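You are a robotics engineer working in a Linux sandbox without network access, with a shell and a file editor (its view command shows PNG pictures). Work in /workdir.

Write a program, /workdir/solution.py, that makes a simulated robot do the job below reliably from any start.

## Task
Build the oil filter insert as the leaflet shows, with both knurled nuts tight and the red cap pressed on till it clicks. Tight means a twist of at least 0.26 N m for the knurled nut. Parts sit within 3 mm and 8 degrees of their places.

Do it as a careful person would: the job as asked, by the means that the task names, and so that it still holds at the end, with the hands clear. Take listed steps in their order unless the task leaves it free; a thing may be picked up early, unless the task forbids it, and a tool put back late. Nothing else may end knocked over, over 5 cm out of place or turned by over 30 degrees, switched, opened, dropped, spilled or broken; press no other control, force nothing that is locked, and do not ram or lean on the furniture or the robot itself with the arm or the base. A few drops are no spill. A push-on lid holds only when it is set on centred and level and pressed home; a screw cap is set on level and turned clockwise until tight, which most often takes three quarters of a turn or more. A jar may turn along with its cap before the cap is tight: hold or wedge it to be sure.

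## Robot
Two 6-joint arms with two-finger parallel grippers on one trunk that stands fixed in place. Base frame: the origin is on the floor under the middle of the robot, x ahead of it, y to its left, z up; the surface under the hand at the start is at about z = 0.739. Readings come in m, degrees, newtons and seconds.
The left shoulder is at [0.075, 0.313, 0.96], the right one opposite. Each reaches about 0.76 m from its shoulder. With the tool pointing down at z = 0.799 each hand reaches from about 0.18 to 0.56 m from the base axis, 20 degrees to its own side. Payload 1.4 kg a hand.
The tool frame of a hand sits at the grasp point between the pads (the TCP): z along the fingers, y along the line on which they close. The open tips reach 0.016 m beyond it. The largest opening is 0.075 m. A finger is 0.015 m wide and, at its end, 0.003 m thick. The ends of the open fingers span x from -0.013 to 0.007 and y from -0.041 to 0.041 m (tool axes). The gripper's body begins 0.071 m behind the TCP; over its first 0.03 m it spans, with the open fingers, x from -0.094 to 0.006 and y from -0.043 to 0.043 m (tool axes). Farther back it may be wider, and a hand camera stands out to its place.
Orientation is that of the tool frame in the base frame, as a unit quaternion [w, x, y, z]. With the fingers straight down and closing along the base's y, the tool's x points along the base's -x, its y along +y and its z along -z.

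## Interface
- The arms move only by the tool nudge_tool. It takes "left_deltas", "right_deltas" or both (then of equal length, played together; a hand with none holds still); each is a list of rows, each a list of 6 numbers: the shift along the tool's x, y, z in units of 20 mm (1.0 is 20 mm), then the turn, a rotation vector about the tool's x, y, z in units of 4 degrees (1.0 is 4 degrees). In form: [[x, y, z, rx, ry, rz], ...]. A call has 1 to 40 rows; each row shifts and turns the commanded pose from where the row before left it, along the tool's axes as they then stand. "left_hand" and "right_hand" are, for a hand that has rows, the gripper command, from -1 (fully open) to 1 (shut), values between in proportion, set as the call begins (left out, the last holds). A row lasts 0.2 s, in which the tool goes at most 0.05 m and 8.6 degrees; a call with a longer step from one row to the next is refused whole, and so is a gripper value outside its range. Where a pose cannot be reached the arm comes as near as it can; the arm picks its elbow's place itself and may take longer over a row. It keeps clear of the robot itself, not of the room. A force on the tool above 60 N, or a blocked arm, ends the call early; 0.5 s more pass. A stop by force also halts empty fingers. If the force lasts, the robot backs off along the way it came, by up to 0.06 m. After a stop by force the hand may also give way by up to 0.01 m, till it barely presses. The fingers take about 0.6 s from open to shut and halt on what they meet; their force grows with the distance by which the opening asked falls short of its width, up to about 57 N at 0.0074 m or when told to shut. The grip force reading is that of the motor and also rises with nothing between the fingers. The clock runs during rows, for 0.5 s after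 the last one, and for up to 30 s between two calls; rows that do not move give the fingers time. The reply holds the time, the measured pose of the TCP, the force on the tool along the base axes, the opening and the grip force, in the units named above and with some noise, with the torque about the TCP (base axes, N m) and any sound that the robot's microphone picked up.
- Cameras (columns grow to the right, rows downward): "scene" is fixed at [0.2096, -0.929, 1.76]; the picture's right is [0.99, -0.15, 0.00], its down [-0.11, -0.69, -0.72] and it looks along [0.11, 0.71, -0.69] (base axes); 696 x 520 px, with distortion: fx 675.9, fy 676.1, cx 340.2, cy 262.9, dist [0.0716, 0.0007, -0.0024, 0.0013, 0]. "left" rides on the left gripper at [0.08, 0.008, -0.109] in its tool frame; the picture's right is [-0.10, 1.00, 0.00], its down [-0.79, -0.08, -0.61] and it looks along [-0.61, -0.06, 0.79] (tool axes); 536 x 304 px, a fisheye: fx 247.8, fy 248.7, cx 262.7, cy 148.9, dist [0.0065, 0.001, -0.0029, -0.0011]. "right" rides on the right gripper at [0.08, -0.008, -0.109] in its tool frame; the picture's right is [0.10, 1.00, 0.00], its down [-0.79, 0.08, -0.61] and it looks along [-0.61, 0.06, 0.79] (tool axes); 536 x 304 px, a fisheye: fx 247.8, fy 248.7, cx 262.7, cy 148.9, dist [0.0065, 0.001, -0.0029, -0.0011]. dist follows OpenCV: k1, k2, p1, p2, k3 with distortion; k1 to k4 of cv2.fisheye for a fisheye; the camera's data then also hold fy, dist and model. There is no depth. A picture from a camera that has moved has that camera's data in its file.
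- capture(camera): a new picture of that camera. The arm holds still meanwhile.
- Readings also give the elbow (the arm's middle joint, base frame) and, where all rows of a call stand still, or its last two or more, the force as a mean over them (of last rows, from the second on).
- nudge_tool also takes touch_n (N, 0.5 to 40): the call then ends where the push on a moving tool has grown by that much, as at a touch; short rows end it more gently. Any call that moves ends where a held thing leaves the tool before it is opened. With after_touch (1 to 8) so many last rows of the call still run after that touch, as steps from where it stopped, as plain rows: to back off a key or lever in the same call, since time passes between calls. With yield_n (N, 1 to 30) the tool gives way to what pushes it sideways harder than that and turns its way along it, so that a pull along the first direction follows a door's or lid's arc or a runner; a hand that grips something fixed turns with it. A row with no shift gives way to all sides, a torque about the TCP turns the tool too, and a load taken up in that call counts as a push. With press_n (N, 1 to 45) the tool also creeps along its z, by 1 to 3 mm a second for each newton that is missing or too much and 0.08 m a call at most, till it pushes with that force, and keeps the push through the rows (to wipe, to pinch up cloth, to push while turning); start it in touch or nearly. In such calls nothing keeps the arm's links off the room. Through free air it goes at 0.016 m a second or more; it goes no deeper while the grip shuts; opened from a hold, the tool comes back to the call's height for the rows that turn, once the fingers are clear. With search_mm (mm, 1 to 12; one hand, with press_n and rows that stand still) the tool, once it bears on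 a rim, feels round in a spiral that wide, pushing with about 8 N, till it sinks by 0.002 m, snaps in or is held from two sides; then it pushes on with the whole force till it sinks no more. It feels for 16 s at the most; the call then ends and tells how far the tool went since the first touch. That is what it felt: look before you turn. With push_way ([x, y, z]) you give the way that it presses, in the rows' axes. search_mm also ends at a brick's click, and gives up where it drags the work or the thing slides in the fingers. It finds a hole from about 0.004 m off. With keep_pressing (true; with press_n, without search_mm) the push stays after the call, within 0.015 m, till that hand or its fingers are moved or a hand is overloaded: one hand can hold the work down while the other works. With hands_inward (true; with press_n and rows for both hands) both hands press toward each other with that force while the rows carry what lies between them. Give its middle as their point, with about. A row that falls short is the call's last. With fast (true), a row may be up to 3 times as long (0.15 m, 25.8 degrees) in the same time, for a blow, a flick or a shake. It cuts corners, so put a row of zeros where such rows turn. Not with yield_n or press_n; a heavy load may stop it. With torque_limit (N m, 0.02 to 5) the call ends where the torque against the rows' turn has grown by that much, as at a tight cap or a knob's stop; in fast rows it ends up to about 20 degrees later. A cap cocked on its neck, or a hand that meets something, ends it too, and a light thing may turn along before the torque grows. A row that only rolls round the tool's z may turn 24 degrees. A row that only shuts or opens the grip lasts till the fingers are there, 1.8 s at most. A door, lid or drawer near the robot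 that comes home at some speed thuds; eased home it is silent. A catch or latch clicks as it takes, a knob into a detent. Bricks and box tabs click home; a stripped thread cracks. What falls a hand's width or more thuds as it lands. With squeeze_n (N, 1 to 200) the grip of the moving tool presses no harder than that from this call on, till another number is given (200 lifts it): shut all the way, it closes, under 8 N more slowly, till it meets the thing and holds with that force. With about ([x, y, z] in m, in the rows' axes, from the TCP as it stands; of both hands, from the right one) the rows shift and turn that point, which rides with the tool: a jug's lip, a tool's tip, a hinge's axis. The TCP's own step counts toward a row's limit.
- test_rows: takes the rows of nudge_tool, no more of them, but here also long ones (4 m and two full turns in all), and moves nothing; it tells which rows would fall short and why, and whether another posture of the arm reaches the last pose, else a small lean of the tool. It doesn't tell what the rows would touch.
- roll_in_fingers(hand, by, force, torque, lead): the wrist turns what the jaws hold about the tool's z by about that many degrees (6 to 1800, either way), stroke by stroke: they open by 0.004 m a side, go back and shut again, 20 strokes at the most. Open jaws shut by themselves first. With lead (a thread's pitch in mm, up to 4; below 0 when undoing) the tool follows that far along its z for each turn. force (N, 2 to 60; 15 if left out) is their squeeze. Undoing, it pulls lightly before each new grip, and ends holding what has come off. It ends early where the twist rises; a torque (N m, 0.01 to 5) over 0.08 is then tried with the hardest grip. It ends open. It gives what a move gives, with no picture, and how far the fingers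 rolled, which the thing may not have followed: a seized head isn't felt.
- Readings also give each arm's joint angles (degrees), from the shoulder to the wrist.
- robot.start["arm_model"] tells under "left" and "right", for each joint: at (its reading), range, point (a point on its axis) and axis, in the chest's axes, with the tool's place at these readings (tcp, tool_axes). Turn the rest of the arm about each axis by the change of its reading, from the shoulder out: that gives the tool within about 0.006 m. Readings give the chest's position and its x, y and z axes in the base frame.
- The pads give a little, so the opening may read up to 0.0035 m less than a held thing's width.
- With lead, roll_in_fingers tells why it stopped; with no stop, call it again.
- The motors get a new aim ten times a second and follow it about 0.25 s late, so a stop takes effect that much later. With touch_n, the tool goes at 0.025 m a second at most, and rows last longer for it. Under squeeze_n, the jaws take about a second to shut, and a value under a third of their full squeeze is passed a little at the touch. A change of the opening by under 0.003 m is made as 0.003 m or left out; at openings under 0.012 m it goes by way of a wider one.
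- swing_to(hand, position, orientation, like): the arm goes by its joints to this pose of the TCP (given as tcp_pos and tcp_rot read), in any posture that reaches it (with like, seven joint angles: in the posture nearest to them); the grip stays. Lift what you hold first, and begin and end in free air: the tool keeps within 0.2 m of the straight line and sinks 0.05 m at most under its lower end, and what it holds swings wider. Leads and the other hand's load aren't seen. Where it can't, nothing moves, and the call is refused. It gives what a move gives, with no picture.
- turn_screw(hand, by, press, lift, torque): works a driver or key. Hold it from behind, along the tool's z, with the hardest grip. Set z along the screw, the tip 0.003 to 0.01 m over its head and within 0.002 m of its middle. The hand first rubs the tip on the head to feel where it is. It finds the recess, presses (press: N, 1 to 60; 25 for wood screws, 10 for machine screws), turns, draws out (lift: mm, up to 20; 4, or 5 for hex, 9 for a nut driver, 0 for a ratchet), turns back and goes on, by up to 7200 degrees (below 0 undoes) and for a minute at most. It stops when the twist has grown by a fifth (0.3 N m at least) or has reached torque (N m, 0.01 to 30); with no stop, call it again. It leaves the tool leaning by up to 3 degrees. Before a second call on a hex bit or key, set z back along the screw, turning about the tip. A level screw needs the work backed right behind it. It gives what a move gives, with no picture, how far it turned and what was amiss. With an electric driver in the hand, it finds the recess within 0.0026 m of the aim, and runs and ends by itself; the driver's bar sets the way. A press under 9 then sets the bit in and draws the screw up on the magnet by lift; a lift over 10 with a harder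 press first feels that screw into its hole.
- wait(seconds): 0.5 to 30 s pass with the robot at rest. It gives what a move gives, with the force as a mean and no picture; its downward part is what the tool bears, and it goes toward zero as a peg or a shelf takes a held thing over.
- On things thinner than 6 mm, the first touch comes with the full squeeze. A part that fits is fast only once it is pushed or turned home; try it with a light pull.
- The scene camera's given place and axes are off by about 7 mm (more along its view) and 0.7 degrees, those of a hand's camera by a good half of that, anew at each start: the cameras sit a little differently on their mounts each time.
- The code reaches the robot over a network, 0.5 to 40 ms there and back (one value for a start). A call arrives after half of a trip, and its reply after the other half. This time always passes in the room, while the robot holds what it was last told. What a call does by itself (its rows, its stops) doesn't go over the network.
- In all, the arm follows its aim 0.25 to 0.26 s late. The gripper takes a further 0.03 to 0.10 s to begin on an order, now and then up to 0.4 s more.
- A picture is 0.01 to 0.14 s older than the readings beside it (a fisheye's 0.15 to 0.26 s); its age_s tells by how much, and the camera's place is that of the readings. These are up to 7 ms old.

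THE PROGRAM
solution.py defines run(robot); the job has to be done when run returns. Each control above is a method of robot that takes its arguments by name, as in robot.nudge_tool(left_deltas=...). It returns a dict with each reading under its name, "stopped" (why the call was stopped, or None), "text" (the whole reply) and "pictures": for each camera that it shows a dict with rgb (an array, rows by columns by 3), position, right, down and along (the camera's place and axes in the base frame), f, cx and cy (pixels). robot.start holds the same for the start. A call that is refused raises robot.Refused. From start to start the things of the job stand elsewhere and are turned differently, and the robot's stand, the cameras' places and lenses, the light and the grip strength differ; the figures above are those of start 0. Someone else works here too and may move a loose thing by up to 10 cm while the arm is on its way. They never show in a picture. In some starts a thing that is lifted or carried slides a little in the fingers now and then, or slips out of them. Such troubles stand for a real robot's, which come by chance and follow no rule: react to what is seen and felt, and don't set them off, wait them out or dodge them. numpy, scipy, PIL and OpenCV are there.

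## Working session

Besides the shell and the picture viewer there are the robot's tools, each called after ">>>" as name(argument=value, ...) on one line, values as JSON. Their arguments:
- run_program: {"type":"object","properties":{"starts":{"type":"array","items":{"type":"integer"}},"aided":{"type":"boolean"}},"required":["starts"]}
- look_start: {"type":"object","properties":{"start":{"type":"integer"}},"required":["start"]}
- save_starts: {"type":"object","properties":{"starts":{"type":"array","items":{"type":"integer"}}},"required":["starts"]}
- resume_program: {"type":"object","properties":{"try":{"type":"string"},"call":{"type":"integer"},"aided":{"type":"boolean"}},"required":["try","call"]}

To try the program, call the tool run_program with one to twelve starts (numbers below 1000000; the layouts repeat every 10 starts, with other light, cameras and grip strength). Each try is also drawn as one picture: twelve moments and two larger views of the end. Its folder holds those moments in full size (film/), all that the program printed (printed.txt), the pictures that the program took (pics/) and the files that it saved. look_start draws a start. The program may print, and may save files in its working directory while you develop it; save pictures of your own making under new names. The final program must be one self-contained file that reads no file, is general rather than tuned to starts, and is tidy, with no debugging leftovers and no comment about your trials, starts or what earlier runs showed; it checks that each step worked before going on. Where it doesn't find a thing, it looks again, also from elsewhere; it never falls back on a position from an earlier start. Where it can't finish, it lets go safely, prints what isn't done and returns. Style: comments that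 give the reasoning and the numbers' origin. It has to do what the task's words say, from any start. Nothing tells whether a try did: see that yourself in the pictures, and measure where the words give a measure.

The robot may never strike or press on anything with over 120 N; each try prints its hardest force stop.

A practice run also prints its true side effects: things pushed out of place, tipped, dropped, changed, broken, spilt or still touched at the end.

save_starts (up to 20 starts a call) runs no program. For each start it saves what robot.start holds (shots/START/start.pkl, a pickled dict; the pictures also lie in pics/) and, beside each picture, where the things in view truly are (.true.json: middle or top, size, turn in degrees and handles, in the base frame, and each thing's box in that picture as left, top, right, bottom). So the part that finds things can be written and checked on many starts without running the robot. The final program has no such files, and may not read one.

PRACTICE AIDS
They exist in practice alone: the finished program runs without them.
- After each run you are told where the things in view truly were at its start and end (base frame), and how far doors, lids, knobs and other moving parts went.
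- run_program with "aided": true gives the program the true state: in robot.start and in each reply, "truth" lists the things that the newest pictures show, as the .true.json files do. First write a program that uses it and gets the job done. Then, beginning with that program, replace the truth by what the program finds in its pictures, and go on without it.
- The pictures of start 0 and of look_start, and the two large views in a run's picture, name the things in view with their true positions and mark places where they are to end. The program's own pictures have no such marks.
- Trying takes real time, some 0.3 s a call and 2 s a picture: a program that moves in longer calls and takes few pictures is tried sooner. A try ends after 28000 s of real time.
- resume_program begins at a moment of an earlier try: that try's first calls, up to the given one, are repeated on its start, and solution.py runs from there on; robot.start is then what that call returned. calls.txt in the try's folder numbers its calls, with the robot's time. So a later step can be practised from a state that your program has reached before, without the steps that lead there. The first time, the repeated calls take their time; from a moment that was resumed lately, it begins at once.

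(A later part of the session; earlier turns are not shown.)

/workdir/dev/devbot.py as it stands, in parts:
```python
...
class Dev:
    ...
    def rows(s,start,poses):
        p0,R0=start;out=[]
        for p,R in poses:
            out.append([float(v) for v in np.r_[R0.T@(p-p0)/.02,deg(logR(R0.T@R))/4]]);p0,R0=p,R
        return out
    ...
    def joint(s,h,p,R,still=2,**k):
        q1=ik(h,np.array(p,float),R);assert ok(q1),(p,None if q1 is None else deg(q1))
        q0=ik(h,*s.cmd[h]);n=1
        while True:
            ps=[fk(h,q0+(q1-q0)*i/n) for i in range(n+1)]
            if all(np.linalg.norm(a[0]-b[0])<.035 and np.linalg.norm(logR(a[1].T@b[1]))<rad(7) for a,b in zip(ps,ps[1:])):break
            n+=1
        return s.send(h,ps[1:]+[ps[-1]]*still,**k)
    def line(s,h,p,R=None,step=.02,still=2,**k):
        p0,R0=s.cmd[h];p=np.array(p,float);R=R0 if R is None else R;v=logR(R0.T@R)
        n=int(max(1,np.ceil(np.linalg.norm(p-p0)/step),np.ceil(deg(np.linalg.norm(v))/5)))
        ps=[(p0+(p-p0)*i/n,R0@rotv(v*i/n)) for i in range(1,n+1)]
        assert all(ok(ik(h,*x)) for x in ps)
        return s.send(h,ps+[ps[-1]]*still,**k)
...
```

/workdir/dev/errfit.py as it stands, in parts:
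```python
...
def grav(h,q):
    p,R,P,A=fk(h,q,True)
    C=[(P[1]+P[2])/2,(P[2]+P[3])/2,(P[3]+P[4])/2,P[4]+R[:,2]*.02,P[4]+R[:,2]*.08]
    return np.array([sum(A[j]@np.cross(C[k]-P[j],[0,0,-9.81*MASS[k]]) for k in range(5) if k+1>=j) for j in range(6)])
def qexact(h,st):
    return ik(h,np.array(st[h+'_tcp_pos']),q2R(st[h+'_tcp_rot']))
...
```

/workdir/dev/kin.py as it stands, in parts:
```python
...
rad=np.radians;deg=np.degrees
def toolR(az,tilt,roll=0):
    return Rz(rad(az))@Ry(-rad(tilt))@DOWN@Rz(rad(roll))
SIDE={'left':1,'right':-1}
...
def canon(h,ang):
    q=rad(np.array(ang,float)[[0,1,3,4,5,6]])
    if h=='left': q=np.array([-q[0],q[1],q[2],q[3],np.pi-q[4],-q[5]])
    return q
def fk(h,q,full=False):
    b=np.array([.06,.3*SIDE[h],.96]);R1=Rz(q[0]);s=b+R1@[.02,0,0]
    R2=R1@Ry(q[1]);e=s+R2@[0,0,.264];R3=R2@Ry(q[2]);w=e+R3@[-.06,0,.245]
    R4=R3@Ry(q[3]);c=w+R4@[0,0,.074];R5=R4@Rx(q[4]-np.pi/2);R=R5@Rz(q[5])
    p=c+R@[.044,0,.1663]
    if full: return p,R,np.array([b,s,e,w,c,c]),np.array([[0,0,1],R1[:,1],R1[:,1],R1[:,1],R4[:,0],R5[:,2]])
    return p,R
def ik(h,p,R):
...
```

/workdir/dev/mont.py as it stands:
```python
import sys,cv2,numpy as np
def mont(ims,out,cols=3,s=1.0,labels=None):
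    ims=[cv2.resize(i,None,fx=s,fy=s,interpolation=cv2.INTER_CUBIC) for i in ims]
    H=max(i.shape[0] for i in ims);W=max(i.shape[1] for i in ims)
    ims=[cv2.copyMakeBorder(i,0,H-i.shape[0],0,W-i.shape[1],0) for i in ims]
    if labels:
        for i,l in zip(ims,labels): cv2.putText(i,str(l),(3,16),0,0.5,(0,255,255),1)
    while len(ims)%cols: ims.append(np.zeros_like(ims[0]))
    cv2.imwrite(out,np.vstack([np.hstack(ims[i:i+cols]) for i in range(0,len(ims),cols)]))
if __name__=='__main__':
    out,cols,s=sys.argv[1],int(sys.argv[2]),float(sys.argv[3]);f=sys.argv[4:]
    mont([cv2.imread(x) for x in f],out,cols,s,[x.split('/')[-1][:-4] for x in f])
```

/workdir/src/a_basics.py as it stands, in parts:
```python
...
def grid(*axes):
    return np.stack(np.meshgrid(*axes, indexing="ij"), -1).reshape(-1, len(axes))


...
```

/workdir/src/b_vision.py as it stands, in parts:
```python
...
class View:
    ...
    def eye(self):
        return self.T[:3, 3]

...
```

View /workdir/tmp/m.png

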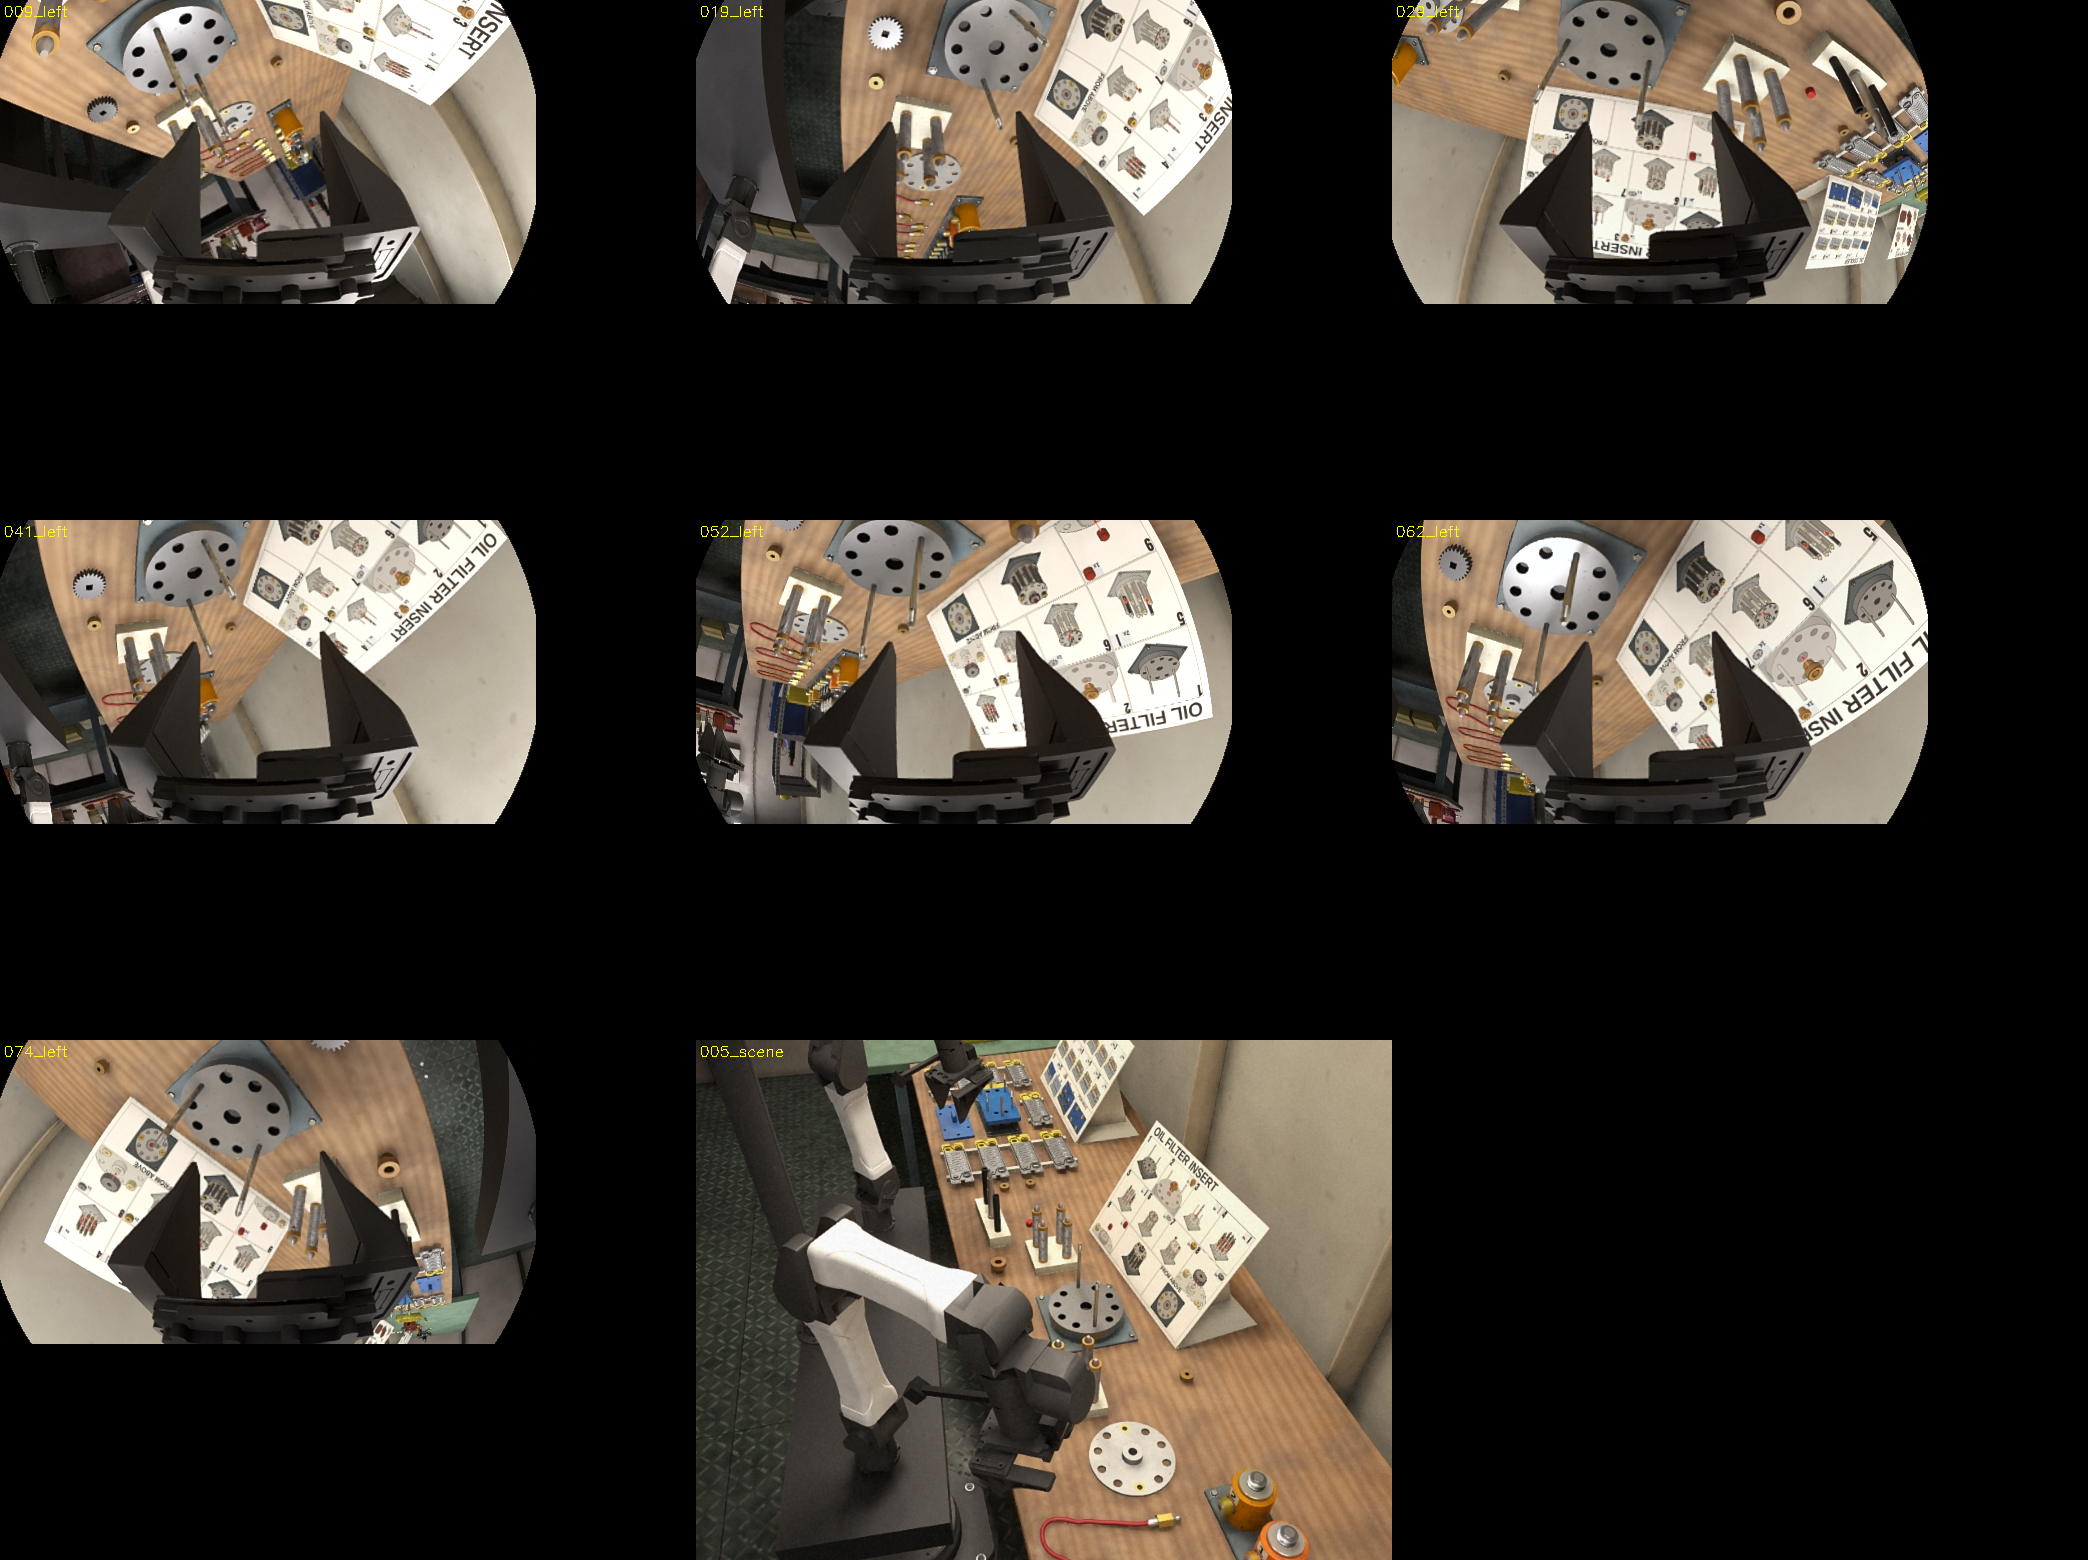

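```bash
cd /workdir; python3 dev/mont.py tmp/m.png 3 1.0 runs/004_start0/pics/{004,006,009,011,013,016,018,022,024,028,031,034}_right.png;python3 dev/mont.py tmp/m2.png 3 1.0 runs/004_start0/pics/{040,042,045,047,049,052,055,058,060,062,064,067}_left.png
```

```text
(no output)
```

View /workdir/tmp/m.png

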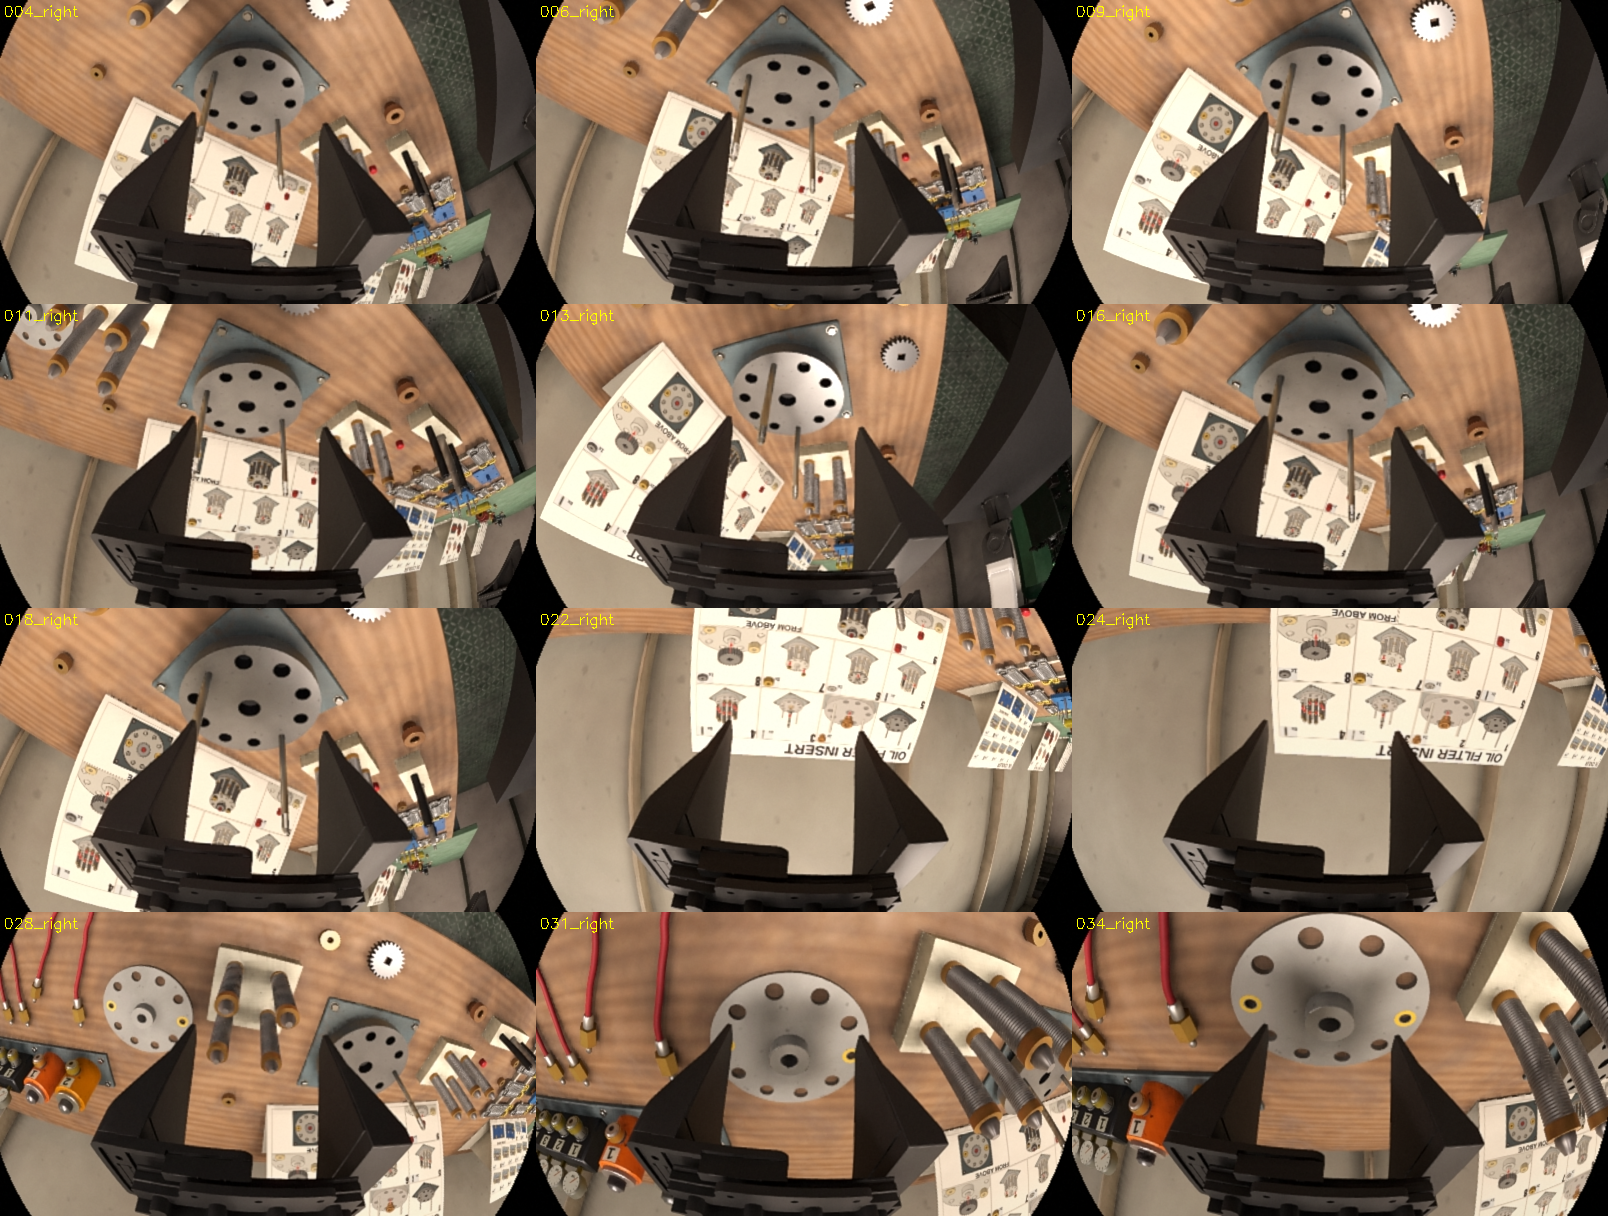

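View /workdir/tmp/m2.png

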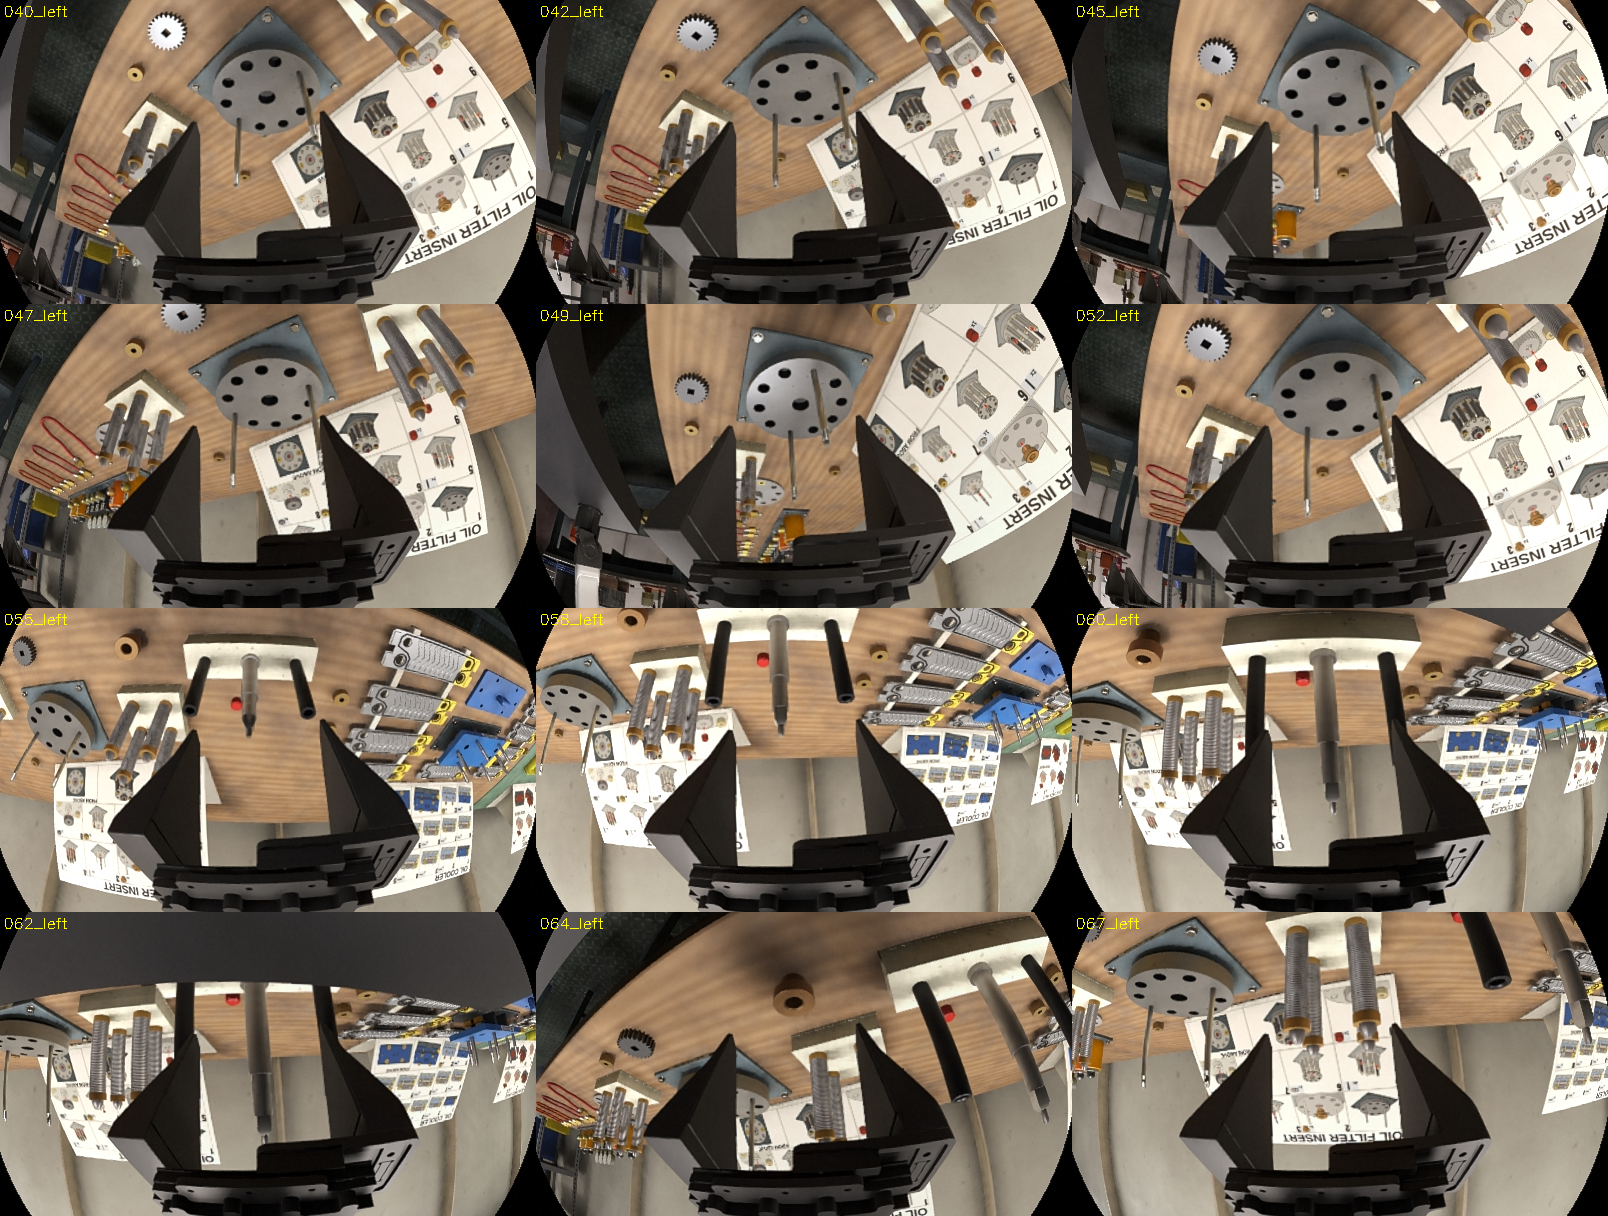

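```bash
cd /workdir/dev; cat errfit.py | head -20; cat > t2.py <<'E'
from kin import *
import pickle
from errfit import qexact,grav
np.set_printoptions(precision=2,suppress=True,linewidth=200)
for s in (0,1,3):
  L=[l for l in pickle.load(open(f'../runs/005_start{s}/log.pkl','rb')) if l['tag']=='base']
  for h in SIDE:
    A=[];prev=None
    for l in L:
        if l['cam']!=h: continue
        q=qexact(h,l['state']);qc=ik(h,*l['cmd'][h])
        if prev is not None: A.append(np.r_[deg(q-qc),np.sign(qc-prev),deg(qc-prev),grav(h,q),deg(q-canon(h,l['state'][h+'_joint angles']))])
        prev=qc
    A=np.array(A);print(s,h,'q-canon sd',A[:,24:].std(0),'mean',A[:,24:].mean(0))
    for j in range(6):
        m=abs(A[:,12+j])>2;X=np.c_[np.ones(m.sum()),A[m,6+j],A[m,18+j]-A[m,18+j].mean()];c=np.linalg.lstsq(X,A[m,j],rcond=None)[0]
        print('   j',j+1,c,'res',np.std(A[m,j]-X@c).round(3))
print(L[3]['state'])
E
python3 t2.py; sed -n 1,12p ../runs/005_start0/calls.txt | cut -c1-400
```

```text
from kin import *
import pickle,sys
from scipy.optimize import least_squares
np.set_printoptions(precision=2,suppress=True,linewidth=200)
MASS=[1.47,.98,.47,.40,.9]
def grav(h,q):
    p,R,P,A=fk(h,q,True)
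    C=[(P[1]+P[2])/2,(P[2]+P[3])/2,(P[3]+P[4])/2,P[4]+R[:,2]*.02,P[4]+R[:,2]*.08]
    return np.array([sum(A[j]@np.cross(C[k]-P[j],[0,0,-9.81*MASS[k]]) for k in range(5) if k+1>=j) for j in range(6)])
def qexact(h,st):
    return ik(h,np.array(st[h+'_tcp_pos']),q2R(st[h+'_tcp_rot']))
def fitit(D,use,verbose=True):
    for o in D:
        h=o['h'];p,R=np.array(o['state'][h+'_tcp_pos']),q2R(o['state'][h+'_tcp_rot'])
        o['qq']=canon(h,o['state'][h+'_joint angles']);o['qq']=(o['qq']+qexact(h,o['state']))/2;o['g']=grav(h,o['qq'])
        o['mc']=R.T@(o['nc']-p);U,_,V=np.linalg.svd(R.T@o['nR']);o['mR']=U@V
        o['dq']=o['qq']-ik(h,*o['cmd'][h])
    mc={h:np.mean([o['mc'] for o in D if o['h']==h],0) for h in SIDE};mR={h:Rot.from_matrix([o['mR'] for o in D if o['h']==h]).mean().as_matrix() for h in SIDE}
    names=dict(off=6,cam=6,comp=6,bl=6,base=6,scale=6,dq=6,len=3,sin=12)
    idx={};n=4
0 left q-canon sd [0.04 0.07 0.11 0.08 0.06 0.06] mean [-0.   -0.   -0.01  0.   -0.   -0.  ]
   j 1 [-0.17 -0.06  0.  ] res 0.127
   j 2 [-0.06 -0.23 -0.  ] res 0.184
   j 3 [ 0.13 -0.18  0.04] res 0.318
   j 4 [-0.09 -0.05  0.09] res 0.288
   j 5 [-0.09 -0.12  0.29] res 0.195
   j 6 [-0.01 -0.16  0.  ] res 0.181
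0 right q-canon sd [0.03 0.06 0.08 0.07 0.06 0.05] mean [ 0.    0.02 -0.01  0.01 -0.01 -0.01]
   j 1 [-0.01 -0.14  0.  ] res 0.106
   j 2 [-0.04 -0.28  0.03] res 0.228
   j 3 [-0.   -0.17 -0.06] res 0.345
   j 4 [ 0.19 -0.12  0.17] res 0.256
   j 5 [ 0.03 -0.22 -0.09] res 0.169
   j 6 [ 0.06 -0.21 -0.  ] res 0.189
1 left q-canon sd [0.03 0.08 0.13 0.12 0.05 0.06] mean [-0.01  0.01 -0.03  0.02 -0.    0.  ]
   j 1 [ 0.02 -0.11  0.  ] res 0.144
   j 2 [ 0.22 -0.21 -0.07] res 0.355
   j 3 [-0.14 -0.1   0.34] res 0.64
   j 4 [-0.02 -0.24 -0.39] res 0.403
   j 5 [ 0.07 -0.19  0.15] res 0.157
   j 6 [-0.11 -0.14  0.  ] res 0.176
1 right q-canon sd [0.04 0.07 0.12 0.1  0.06 0.06] mean [-0.   -0.01  0.01 -0.01 -0.01  0.01]
   j 1 [-0.09 -0.09  0.  ] res 0.129
   j 2 [ 0.07 -0.32  0.04] res 0.342
   j 3 [-0.07  0.04 -0.55] res 0.655
   j 4 [-0.06 -0.18  0.01] res 0.362
   j 5 [-0.09 -0.19  0.2 ] res 0.121
   j 6 [-0.19 -0.19 -0.  ] res 0.147
3 left q-canon sd [0.04 0.05 0.09 0.07 0.06 0.05] mean [-0.02  0.01  0.   -0.01  0.01  0.01]
   j 1 [ 0.05 -0.14  0.  ] res 0.178
   j 2 [ 0.13 -0.18  0.04] res 0.261
   j 3 [-0.1  -0.01  0.25] res 0.583
   j 4 [0.02 0.01 0.43] res 0.411
   j 5 [ 0.03 -0.15  0.17] res 0.136
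   j 6 [ 0.04 -0.14 -0.  ] res 0.182
3 right q-canon sd [0.03 0.07 0.12 0.09 0.07 0.05] mean [-0.    0.01 -0.02  0.03 -0.01 -0.  ]
   j 1 [ 0.09 -0.1   0.  ] res 0.085
   j 2 [ 0.01 -0.42  0.02] res 0.21
   j 3 [ 0.32 -0.34 -0.02] res 0.346
   j 4 [-0.2  -0.32 -0.27] res 0.319
   j 5 [ 0.11 -0.12  0.31] res 0.136
   j 6 [ 0.06 -0.14  0.  ] res 0.121
{'stopped': None, 'clock': 20.3, 'left_tcp_pos': [0.3822, 0.1088, 1.0469], 'left_tcp_rot': [0.111, -0.103, 0.971, -0.183], 'left_ft_force': [-0.1, 0.7, -0.7], 'left_mean force': [-0.92, 0.25, -0.78], 'left_ft_torque': [0.06, 0.01, 0.0], 'left_width': 0.075, 'left_finger_force': 0.1, 'left_joint angles': [21.3, 11.4, 0.0, 79.5, 67.6, 77.5, 35.9], 'left_elbow': [0.127, 0.2741, 1.2192], 'right_tcp_pos': [0.2494, -0.4484, 1.0295], 'right_tcp_rot': [0.084, 0.256, 0.963, -0.023], 'right_ft_force': [1.7, -1.3, 0.3], 'right_mean force': [1.18, -0.82, 0.63], 'right_ft_torque': [-0.01, 0.02, 0.03], 'right_width': 0.075, 'right_finger_force': 0.1, 'right_joint angles': [-37.6, -5.4, 0.0, 97.5, 78.0, 88.7, -7.6], 'right_elbow': [0.056, -0.2971, 1.223], "left joints allow a turn about the tool's z of": [160.0, -80.0], 'chest position': [0.0001, 0.0001, 0.9601], 'chest axes': [[1.0, 0.0, 0.0], [0.0, 1.0, 0.0], [0.0, 0.0, 1.0]]}
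1 1.9 s nudge_tool
2 4.1 s nudge_tool
3 6.4 s nudge_tool
4 6.5 s capture
5 8.8 s nudge_tool
6 13.0 s nudge_tool
7 13.0 s capture
8 18.6 s nudge_tool
9 18.6 s capture
10 23.9 s nudge_tool
11 24.0 s capture
12 26.1 s nudge_tool
```

```bash
cd /workdir; cat > solution.py <<'E'
import sys; sys.path.insert(0,'/workdir/dev')
from devbot import *
import time
def run(robot):
    d=Dev(robot);h='right';R=[]
    def rec(tag):
        R.append(dict(tag=tag,cmd=d.cmd[h],st={k:v for k,v in d.last.items() if k not in('pictures','truth')}))
    def send(poses,**k):
        d.last=robot.nudge_tool(**{h+'_deltas':d.rows(d.cmd[h],poses)},**k);d.cmd[h]=poses[-1]
    d.line(h,d.cmd[h][0]*[1,1,0]+[0,0,1.0])
    d.joint(h,[.52,-.1,.99],toolR(20,40));rec('arrive')
    for t in (.5,1,2,5):
        d.last=robot.wait(seconds=t);rec('wait')
    q0=ik(h,*d.cmd[h])
    for j in ([0,4,5],[1],[2],[3]):
        q=q0.copy()
        for s in [1]*8+[-1]*16+[1]*12+[-1]*4:
            q[j]+=rad(.1)*s;send([fk(h,q)]);rec('j%d'%j[0])
    t=time.time()
    for k in range(5): d.last=robot.wait(seconds=.5);rec('wait2')
    print(time.time()-t,d.last['text'])
    p,Rr=d.cmd[h]
    for k in range(12):
        d.line(h,p-[0,0,.004*(k+1)],step=.002,still=0);rec('down')
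    pickle.dump(R,open('rec.pkl','wb'))
E
```

```text
(no output)
```

>>> run_program(starts=[0], aided=true)

```text
start 0: the program ran to its end; ended at 153 s after 183 calls; force stops 0; side effects: none; picture: runs/006_start0/film.png
truly, at the start (base frame, m): filter candle middle [0.41, 0.287, 0.811], turned -86.0 degrees; filter candle middle [0.465, 0.291, 0.811], turned -86.0 degrees; filter candle middle [0.414, 0.231, 0.811], turned -86.0 degrees; filter candle middle [0.47, 0.235, 0.811], turned -86.0 degrees; filter candle middle [0.38, -0.123, 0.811], turned -89.0 degrees; filter candle middle [0.436, -0.122, 0.811], turned -89.0 degrees; filter candle middle [0.381, -0.179, 0.811], turned -89.0 degrees; filter candle middle [0.437, -0.178, 0.811], turned -89.0 degrees; distance tube middle [0.312, 0.464, 0.821], turned -84.0 degrees; distance tube middle [0.324, 0.348, 0.821], turned -84.0 degrees; bronze bush middle [0.312, 0.239, 0.754], turned -147.0 degrees; drive shaft middle [0.318, 0.406, 0.826], turned -84.0 degrees; top plate middle [0.48, -0.3, 0.75], turned -93.0 degrees; gear wheel middle [0.312, 0.013, 0.746], turned 176.0 degrees; retaining cap middle [0.409, 0.397, 0.747], turned -70.0 degrees; knurled nut middle [0.315, -0.076, 0.747], turned -8.0 degrees
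truly, at the end (base frame, m): filter candle middle [0.41, 0.287, 0.811], turned -86.0 degrees; filter candle middle [0.465, 0.291, 0.811], turned -86.0 degrees; filter candle middle [0.414, 0.231, 0.811], turned -86.0 degrees; filter candle middle [0.47, 0.235, 0.811], turned -86.0 degrees; filter candle middle [0.38, -0.123, 0.811], turned -89.0 degrees; filter candle middle [0.436, -0.122, 0.811], turned -89.0 degrees; filter candle middle [0.381, -0.179, 0.811], turned -89.0 degrees; filter candle middle [0.437, -0.178, 0.811], turned -89.0 degrees; distance tube middle [0.312, 0.464, 0.821], turned -84.0 degrees; distance tube middle [0.324, 0.348, 0.821], turned -84.0 degrees; bronze bush middle [0.312, 0.239, 0.754], turned -147.0 degrees; drive shaft middle [0.318, 0.406, 0.826], turned -84.0 degrees; top plate middle [0.48, -0.3, 0.75], turned -93.0 degrees; gear wheel middle [0.312, 0.013, 0.746], turned 176.0 degrees; retaining cap middle [0.409, 0.397, 0.747], turned -70.0 degrees; knurled nut middle [0.315, -0.076, 0.747], turned -8.0 degrees
0.0, 89.6, 86.3, 90.7, -39.2]
left_elbow: [0.089, 0.3239, 1.2231]
right_tcp_pos: [0.5198, -0.0996, 0.9916]
right_tcp_rot: [0.337, -0.164, 0.925, 0.059]
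right_ft_force: [1.6, 0.1, 1.0]
right_mean force: [0.75, 0.12, 0.75]
right_ft_torque: [0.0, 0.0, 0.02]
right_width: 0.0749
right_finger_force: 0.0
right_joint angles: [24.2, 24.4, 0.0, 78.6, 37.2, 92.7, 3.1]
right_elbow: [0.1779, -0.2471, 1.2]
chest position: [-0.0002, -0.0002, 0.96]
chest axes: [[1.0, 0.0, 0.0], [0.0, 1.0, 0.0], [0.0, 0.0, 1.0]]
right cmd [ 0.52  -0.1    0.986] err mm [-0.6  0.2  0.2] deg [-0.11  0.2   0.07] q [24.2 24.3 79.8 36.1 92.7  3.1] F [2.2, 1.4, 1.8] [-0.03, 0.04, 0.0] w 0.0749 None
right cmd [ 0.52  -0.1    0.982] err mm [-1.1  0.9  0.6] deg [-0.15  0.2   0.18] q [24.3 24.4 80.5 35.4 92.7  3.2] F [-4.7, -3.5, -1.7] [0.0, 0.04, 0.06] w 0.0749 None
right cmd [ 0.52  -0.1    0.978] err mm [-0.3 -0.1  1.5] deg [-0.16  0.09 -0.08] q [24.1 24.4 81.3 34.5 92.7  3.1] F [0.0, 0.8, -0.4] [-0.01, -0.01, 0.0] w 0.0749 None
right cmd [ 0.52  -0.1    0.974] err mm [-1.2 -0.5  0.1] deg [-0.18  0.19 -0.07] q [24.1 24.4 82.5 33.6 92.7  3.1] F [1.5, 0.1, 0.4] [0.0, 0.0, -0.03] w 0.0749 None
right cmd [ 0.52 -0.1   0.97] err mm [-1.4  0.1  0.4] deg [-0.11  0.2   0.07] q [24.2 24.3 83.4 32.5 92.7  3.1] F [4.4, 1.9, 1.7] [-0.06, 0.09, 0.07] w 0.0749 None
right cmd [ 0.52  -0.1    0.966] err mm [-1.  -1.   1.3] deg [-0.16  0.09 -0.08] q [24.  24.3 84.1 31.7 92.7  3.1] F [2.8, 0.8, 1.9] [-0.04, 0.03, 0.01] w 0.0749 None
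right cmd [ 0.52  -0.1    0.962] err mm [-1.2 -0.9  1.6] deg [-0.16  0.09 -0.08] q [24.1 24.3 84.9 30.9 92.7  3.1] F [2.6, 1.3, 2.8] [-0.04, 0.09, 0.04] w 0.0749 None
right cmd [ 0.52  -0.1    0.958] err mm [-1.3 -0.8  2.5] deg [-0.14 -0.02 -0.08] q [24.1 24.4 85.7 30.  92.7  3.1] F [0.1, 0.2, 0.3] [0.0, 0.02, -0.01] w 0.0749 None
right cmd [ 0.52  -0.1    0.954] err mm [-1.4 -0.7  2.4] deg [-0.14 -0.02 -0.08] q [24.1 24.4 86.5 29.1 92.7  3.1] F [0.3, 0.1, 1.5] [-0.01, 0.05, -0.01] w 0.0749 None
right cmd [ 0.52 -0.1   0.95] err mm [-2.1 -0.1  2.5] deg [-0.07 -0.05  0.08] q [24.2 24.4 87.5 28.2 92.7  3.1] F [1.9, 1.4, 3.1] [-0.03, 0.09, 0.04] w 0.0749 None
right cmd [ 0.52  -0.1    0.946] err mm [-1.8 -0.8  1.3] deg [-0.03 -0.04 -0.03] q [24.1 24.6 88.3 27.2 92.7  3.1] F [0.3, 1.0, 1.4] [-0.04, 0.04, -0.03] w 0.0749 None
right cmd [ 0.52  -0.1    0.942] err mm [-2.4 -1.1  1.8] deg [-0.03 -0.04 -0.03] q [24.1 24.7 89.  26.4 92.7  3.1] F [0.7, 0.7, 0.4] [-0.05, 0.01, -0.02] w 0.0749 None
```

```bash
cd /workdir/dev; head -12 ../runs/006_start0/printed.txt | cut -c1-300; cat > t3.py <<'E'
from kin import *
import pickle
import matplotlib;matplotlib.use('Agg');import matplotlib.pyplot as plt
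R=pickle.load(open('../runs/006_start0/rec.pkl','rb'));h='right'
fig,ax=plt.subplots(4,2,figsize=(16,14));ax=ax.ravel()
Q=np.array([deg(canon(h,r['st'][h+'_joint angles'])) for r in R]);C=np.array([deg(ik(h,*r['cmd'])) for r in R])
n=len(R)-12
for j in range(6):
    ax[j].plot(C[:n,j],'k.-');ax[j].plot(Q[:n,j],'r.-');ax[j].set_title(j+1);ax[j].grid()
ax[6].plot(np.array([r['st'][h+'_ft_force'] for r in R]));ax[7].plot(np.array([r['st'][h+'_tcp_pos']-r['cmd'][0] for r in R])*1e3)
plt.tight_layout();plt.savefig('../tmp/p.png',dpi=80)
E
python3 t3.py
```

```text
right cmd [ 0.3967 -0.2997  1.    ] err mm [-0.9  0.1  0.3] deg [0.   0.   0.11] q [ 0.2 25.2 69.1 86.1 90.2 -0.1] F [-0.7, -0.3, -0.9] [-0.02, -0.02, 0.04] w 0.0749 None
right cmd [ 0.52 -0.1   0.99] err mm [-0.5  0.7  0.2] deg [0.1  0.24 0.15] q [24.1 24.5 78.7 37.1 92.4  3.2] F [6.1, 2.4, 1.0] [0.0, -0.02, -0.01] w 0.0749 None
2.5622830390930176 clock: 139.4
left_tcp_pos: [0.2366, 0.4836, 1.0283]
left_tcp_rot: [-0.002, -0.002, 1.0, 0.006]
left_ft_force: [-0.5, -0.4, -0.4]
left_mean force: [-0.03, -0.02, 0.02]
left_ft_torque: [0.0, 0.01, 0.03]
left_width: 0.0749
left_finger_force: 0.1
left_joint angles: [-39.4, 3.8, 0.0, 89.6, 86.3, 90.7, -39.2]
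left_elbow: [0.089, 0.3239, 1.2231]Traceback (most recent call last):
  File "/workdir/dev/t3.py", line 3, in <module>
    import matplotlib;matplotlib.use('Agg');import matplotlib.pyplot as plt
    ^^^^^^^^^^^^^^^^^
ModuleNotFoundError: No module named 'matplotlib'
```

```bash
cd /workdir/dev; cat > plot.py <<'E'
import numpy as np,cv2
COL=[(0,0,0),(0,0,220),(0,160,0),(220,0,0),(200,0,200),(0,160,200),(160,160,0),(120,120,120)]
def panel(series,title='',W=700,H=260,x=None):
    im=np.full((H,W,3),255,np.uint8);S=[np.asarray(s,float) for s in series]
    lo=min(np.nanmin(s) for s in S);hi=max(np.nanmax(s) for s in S)+1e-9;
    X=[np.arange(len(s)) if x is None else np.asarray(x,float) for s in S];x0=min(a.min() for a in X);x1=max(a.max() for a in X)+1e-9
    def ticks(a,b):
        st=10**np.floor(np.log10((b-a)/2));st*=1 if (b-a)/st<8 else 2 if (b-a)/st<16 else 5
        return np.arange(np.ceil(a/st)*st,b,st)
    fy=lambda v:H-20-(v-lo)/(hi-lo)*(H-40);fx=lambda v:55+(v-x0)/(x1-x0)*(W-65)
    for t in ticks(lo,hi): cv2.line(im,(55,int(fy(t))),(W,int(fy(t))),(225,225,225));cv2.putText(im,'%.4g'%round(t,6),(2,int(fy(t))+4),0,.4,(0,0,0))
    for t in ticks(x0,x1): cv2.line(im,(int(fx(t)),15),(int(fx(t)),H-18),(225,225,225));cv2.putText(im,'%.4g'%round(t,6),(int(fx(t))-8,H-4),0,.4,(0,0,0))
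    for s,a,c in zip(S,X,COL):
        g=~np.isnan(s);P=np.c_[fx(a),fy(s)][g].astype(np.int32);cv2.polylines(im,[P],False,c,1,cv2.LINE_AA)
        for p in P: cv2.circle(im,(int(p[0]),int(p[1])),2,c,-1)
    cv2.putText(im,str(title),(60,13),0,.45,(0,0,0));return im
def save(ps,out,cols=2):
    while len(ps)%cols: ps.append(np.full_like(ps[0],255))
    cv2.imwrite(out,np.vstack([np.hstack(ps[i:i+cols]) for i in range(0,len(ps),cols)]))
E
cat > t3.py <<'E'
from kin import *
import pickle,plot
R=pickle.load(open('../runs/006_start0/rec.pkl','rb'));h='right'
Q=np.array([deg(canon(h,r['st'][h+'_joint angles'])) for r in R]);C=np.array([deg(ik(h,*r['cmd'])) for r in R])
n=len(R)-12
P=[plot.panel([C[:n,j],Q[:n,j]],j+1) for j in range(6)]
P.append(plot.panel(np.array([r['st'][h+'_ft_force'] for r in R]).T,'F'));P.append(plot.panel(np.array([r['st'][h+'_tcp_pos']-r['cmd'][0] for r in R]).T*1e3,'err'))
plot.save(P,'../tmp/p.png')
E
python3 t3.py
```

```text
(no output)
```

View /workdir/tmp/p.png

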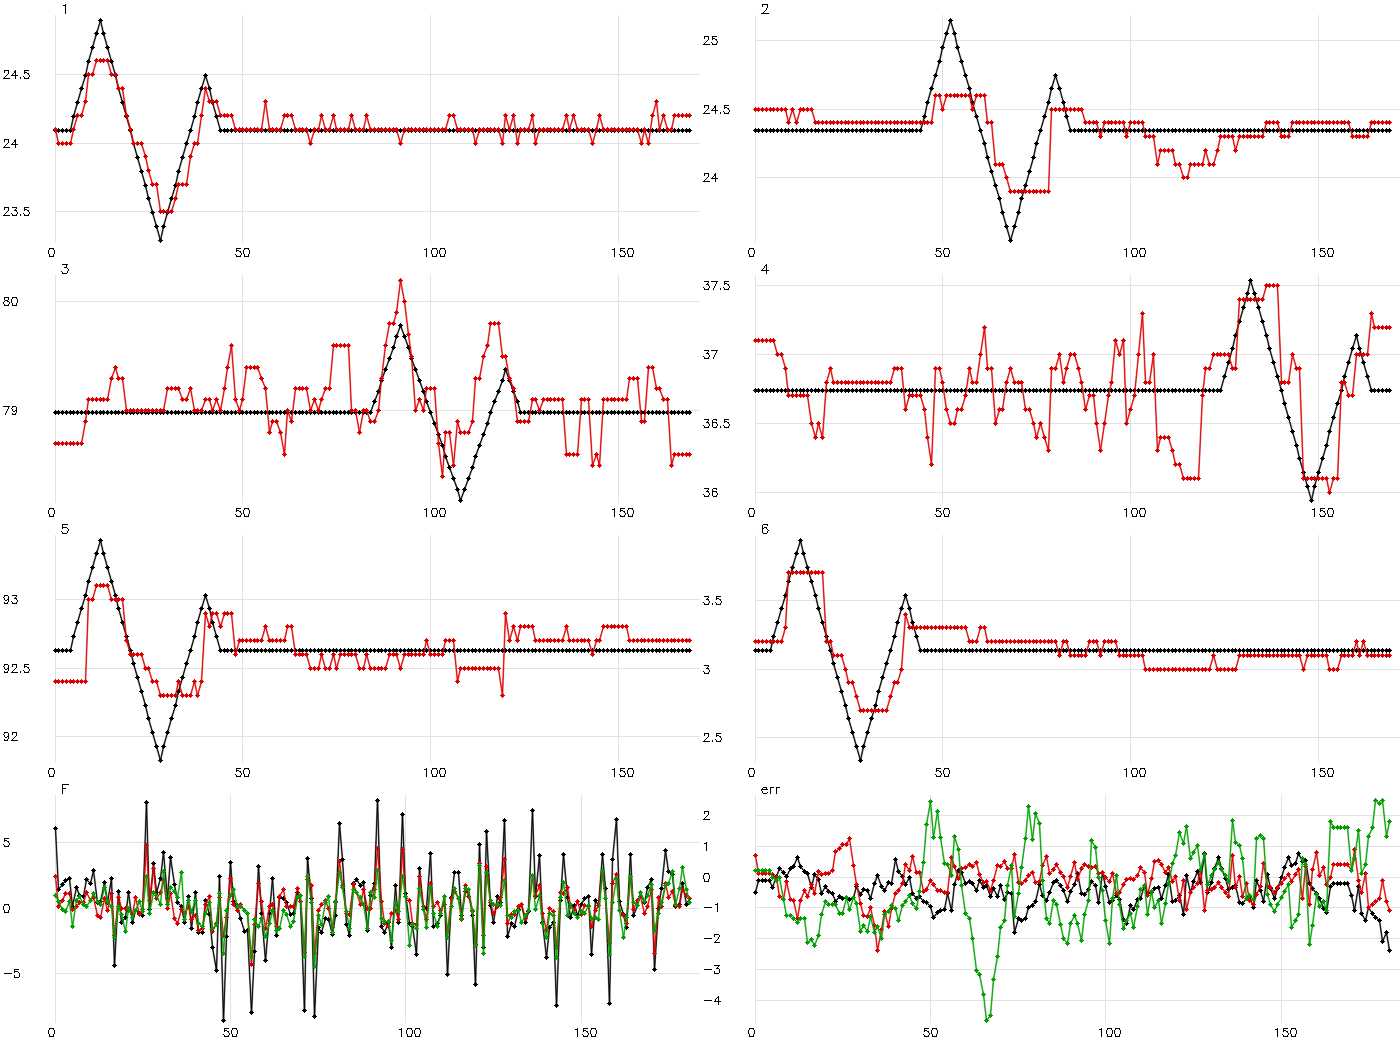

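```bash
cd /workdir; cat > solution.py <<'E'
import sys; sys.path.insert(0,'/workdir/dev')
from devbot import *
import time
def run(robot):
    d=Dev(robot);h='right';R=[]
    def rec(tag):
        R.append(dict(tag=tag,cmd=d.cmd[h],st={k:v for k,v in d.last.items() if k not in('pictures','truth')}))
    def send(poses,**k):
        d.last=robot.nudge_tool(**{h+'_deltas':d.rows(d.cmd[h],poses)},**k);d.cmd[h]=poses[-1]
    def rel(v,n,still,**k):
        p,Rr=d.cmd[h];ps=[(p+np.array(v)*1e-3*(i+1)/n,Rr) for i in range(n)];send(ps+ps[-1:]*still,**k)
    d.line(h,d.cmd[h][0]*[1,1,0]+[0,0,1.0])
    d.joint(h,[.52,-.1,.99],toolR(20,40));rec('arrive')
    for k in range(12): rel([0,0,0],1,0);rec('zero')
    for k in range(4): rel([0,0,0],5,0);rec('zero5')
    for ax in np.eye(3):
        for s in [1]*6+[-1]*12+[1]*6: rel(ax*s*.5,1,3);rec('step')
    for k in range(8):
        rel([0,0,30],2,0);rec('up');rel([0,0,-30],2+4*(k%4),0);rec('down');rel([0,0,0],1,0);rec('z');rel([0,0,0],3,0);rec('z')
    pickle.dump(R,open('rec.pkl','wb'))
E
```

```text
(no output)
```

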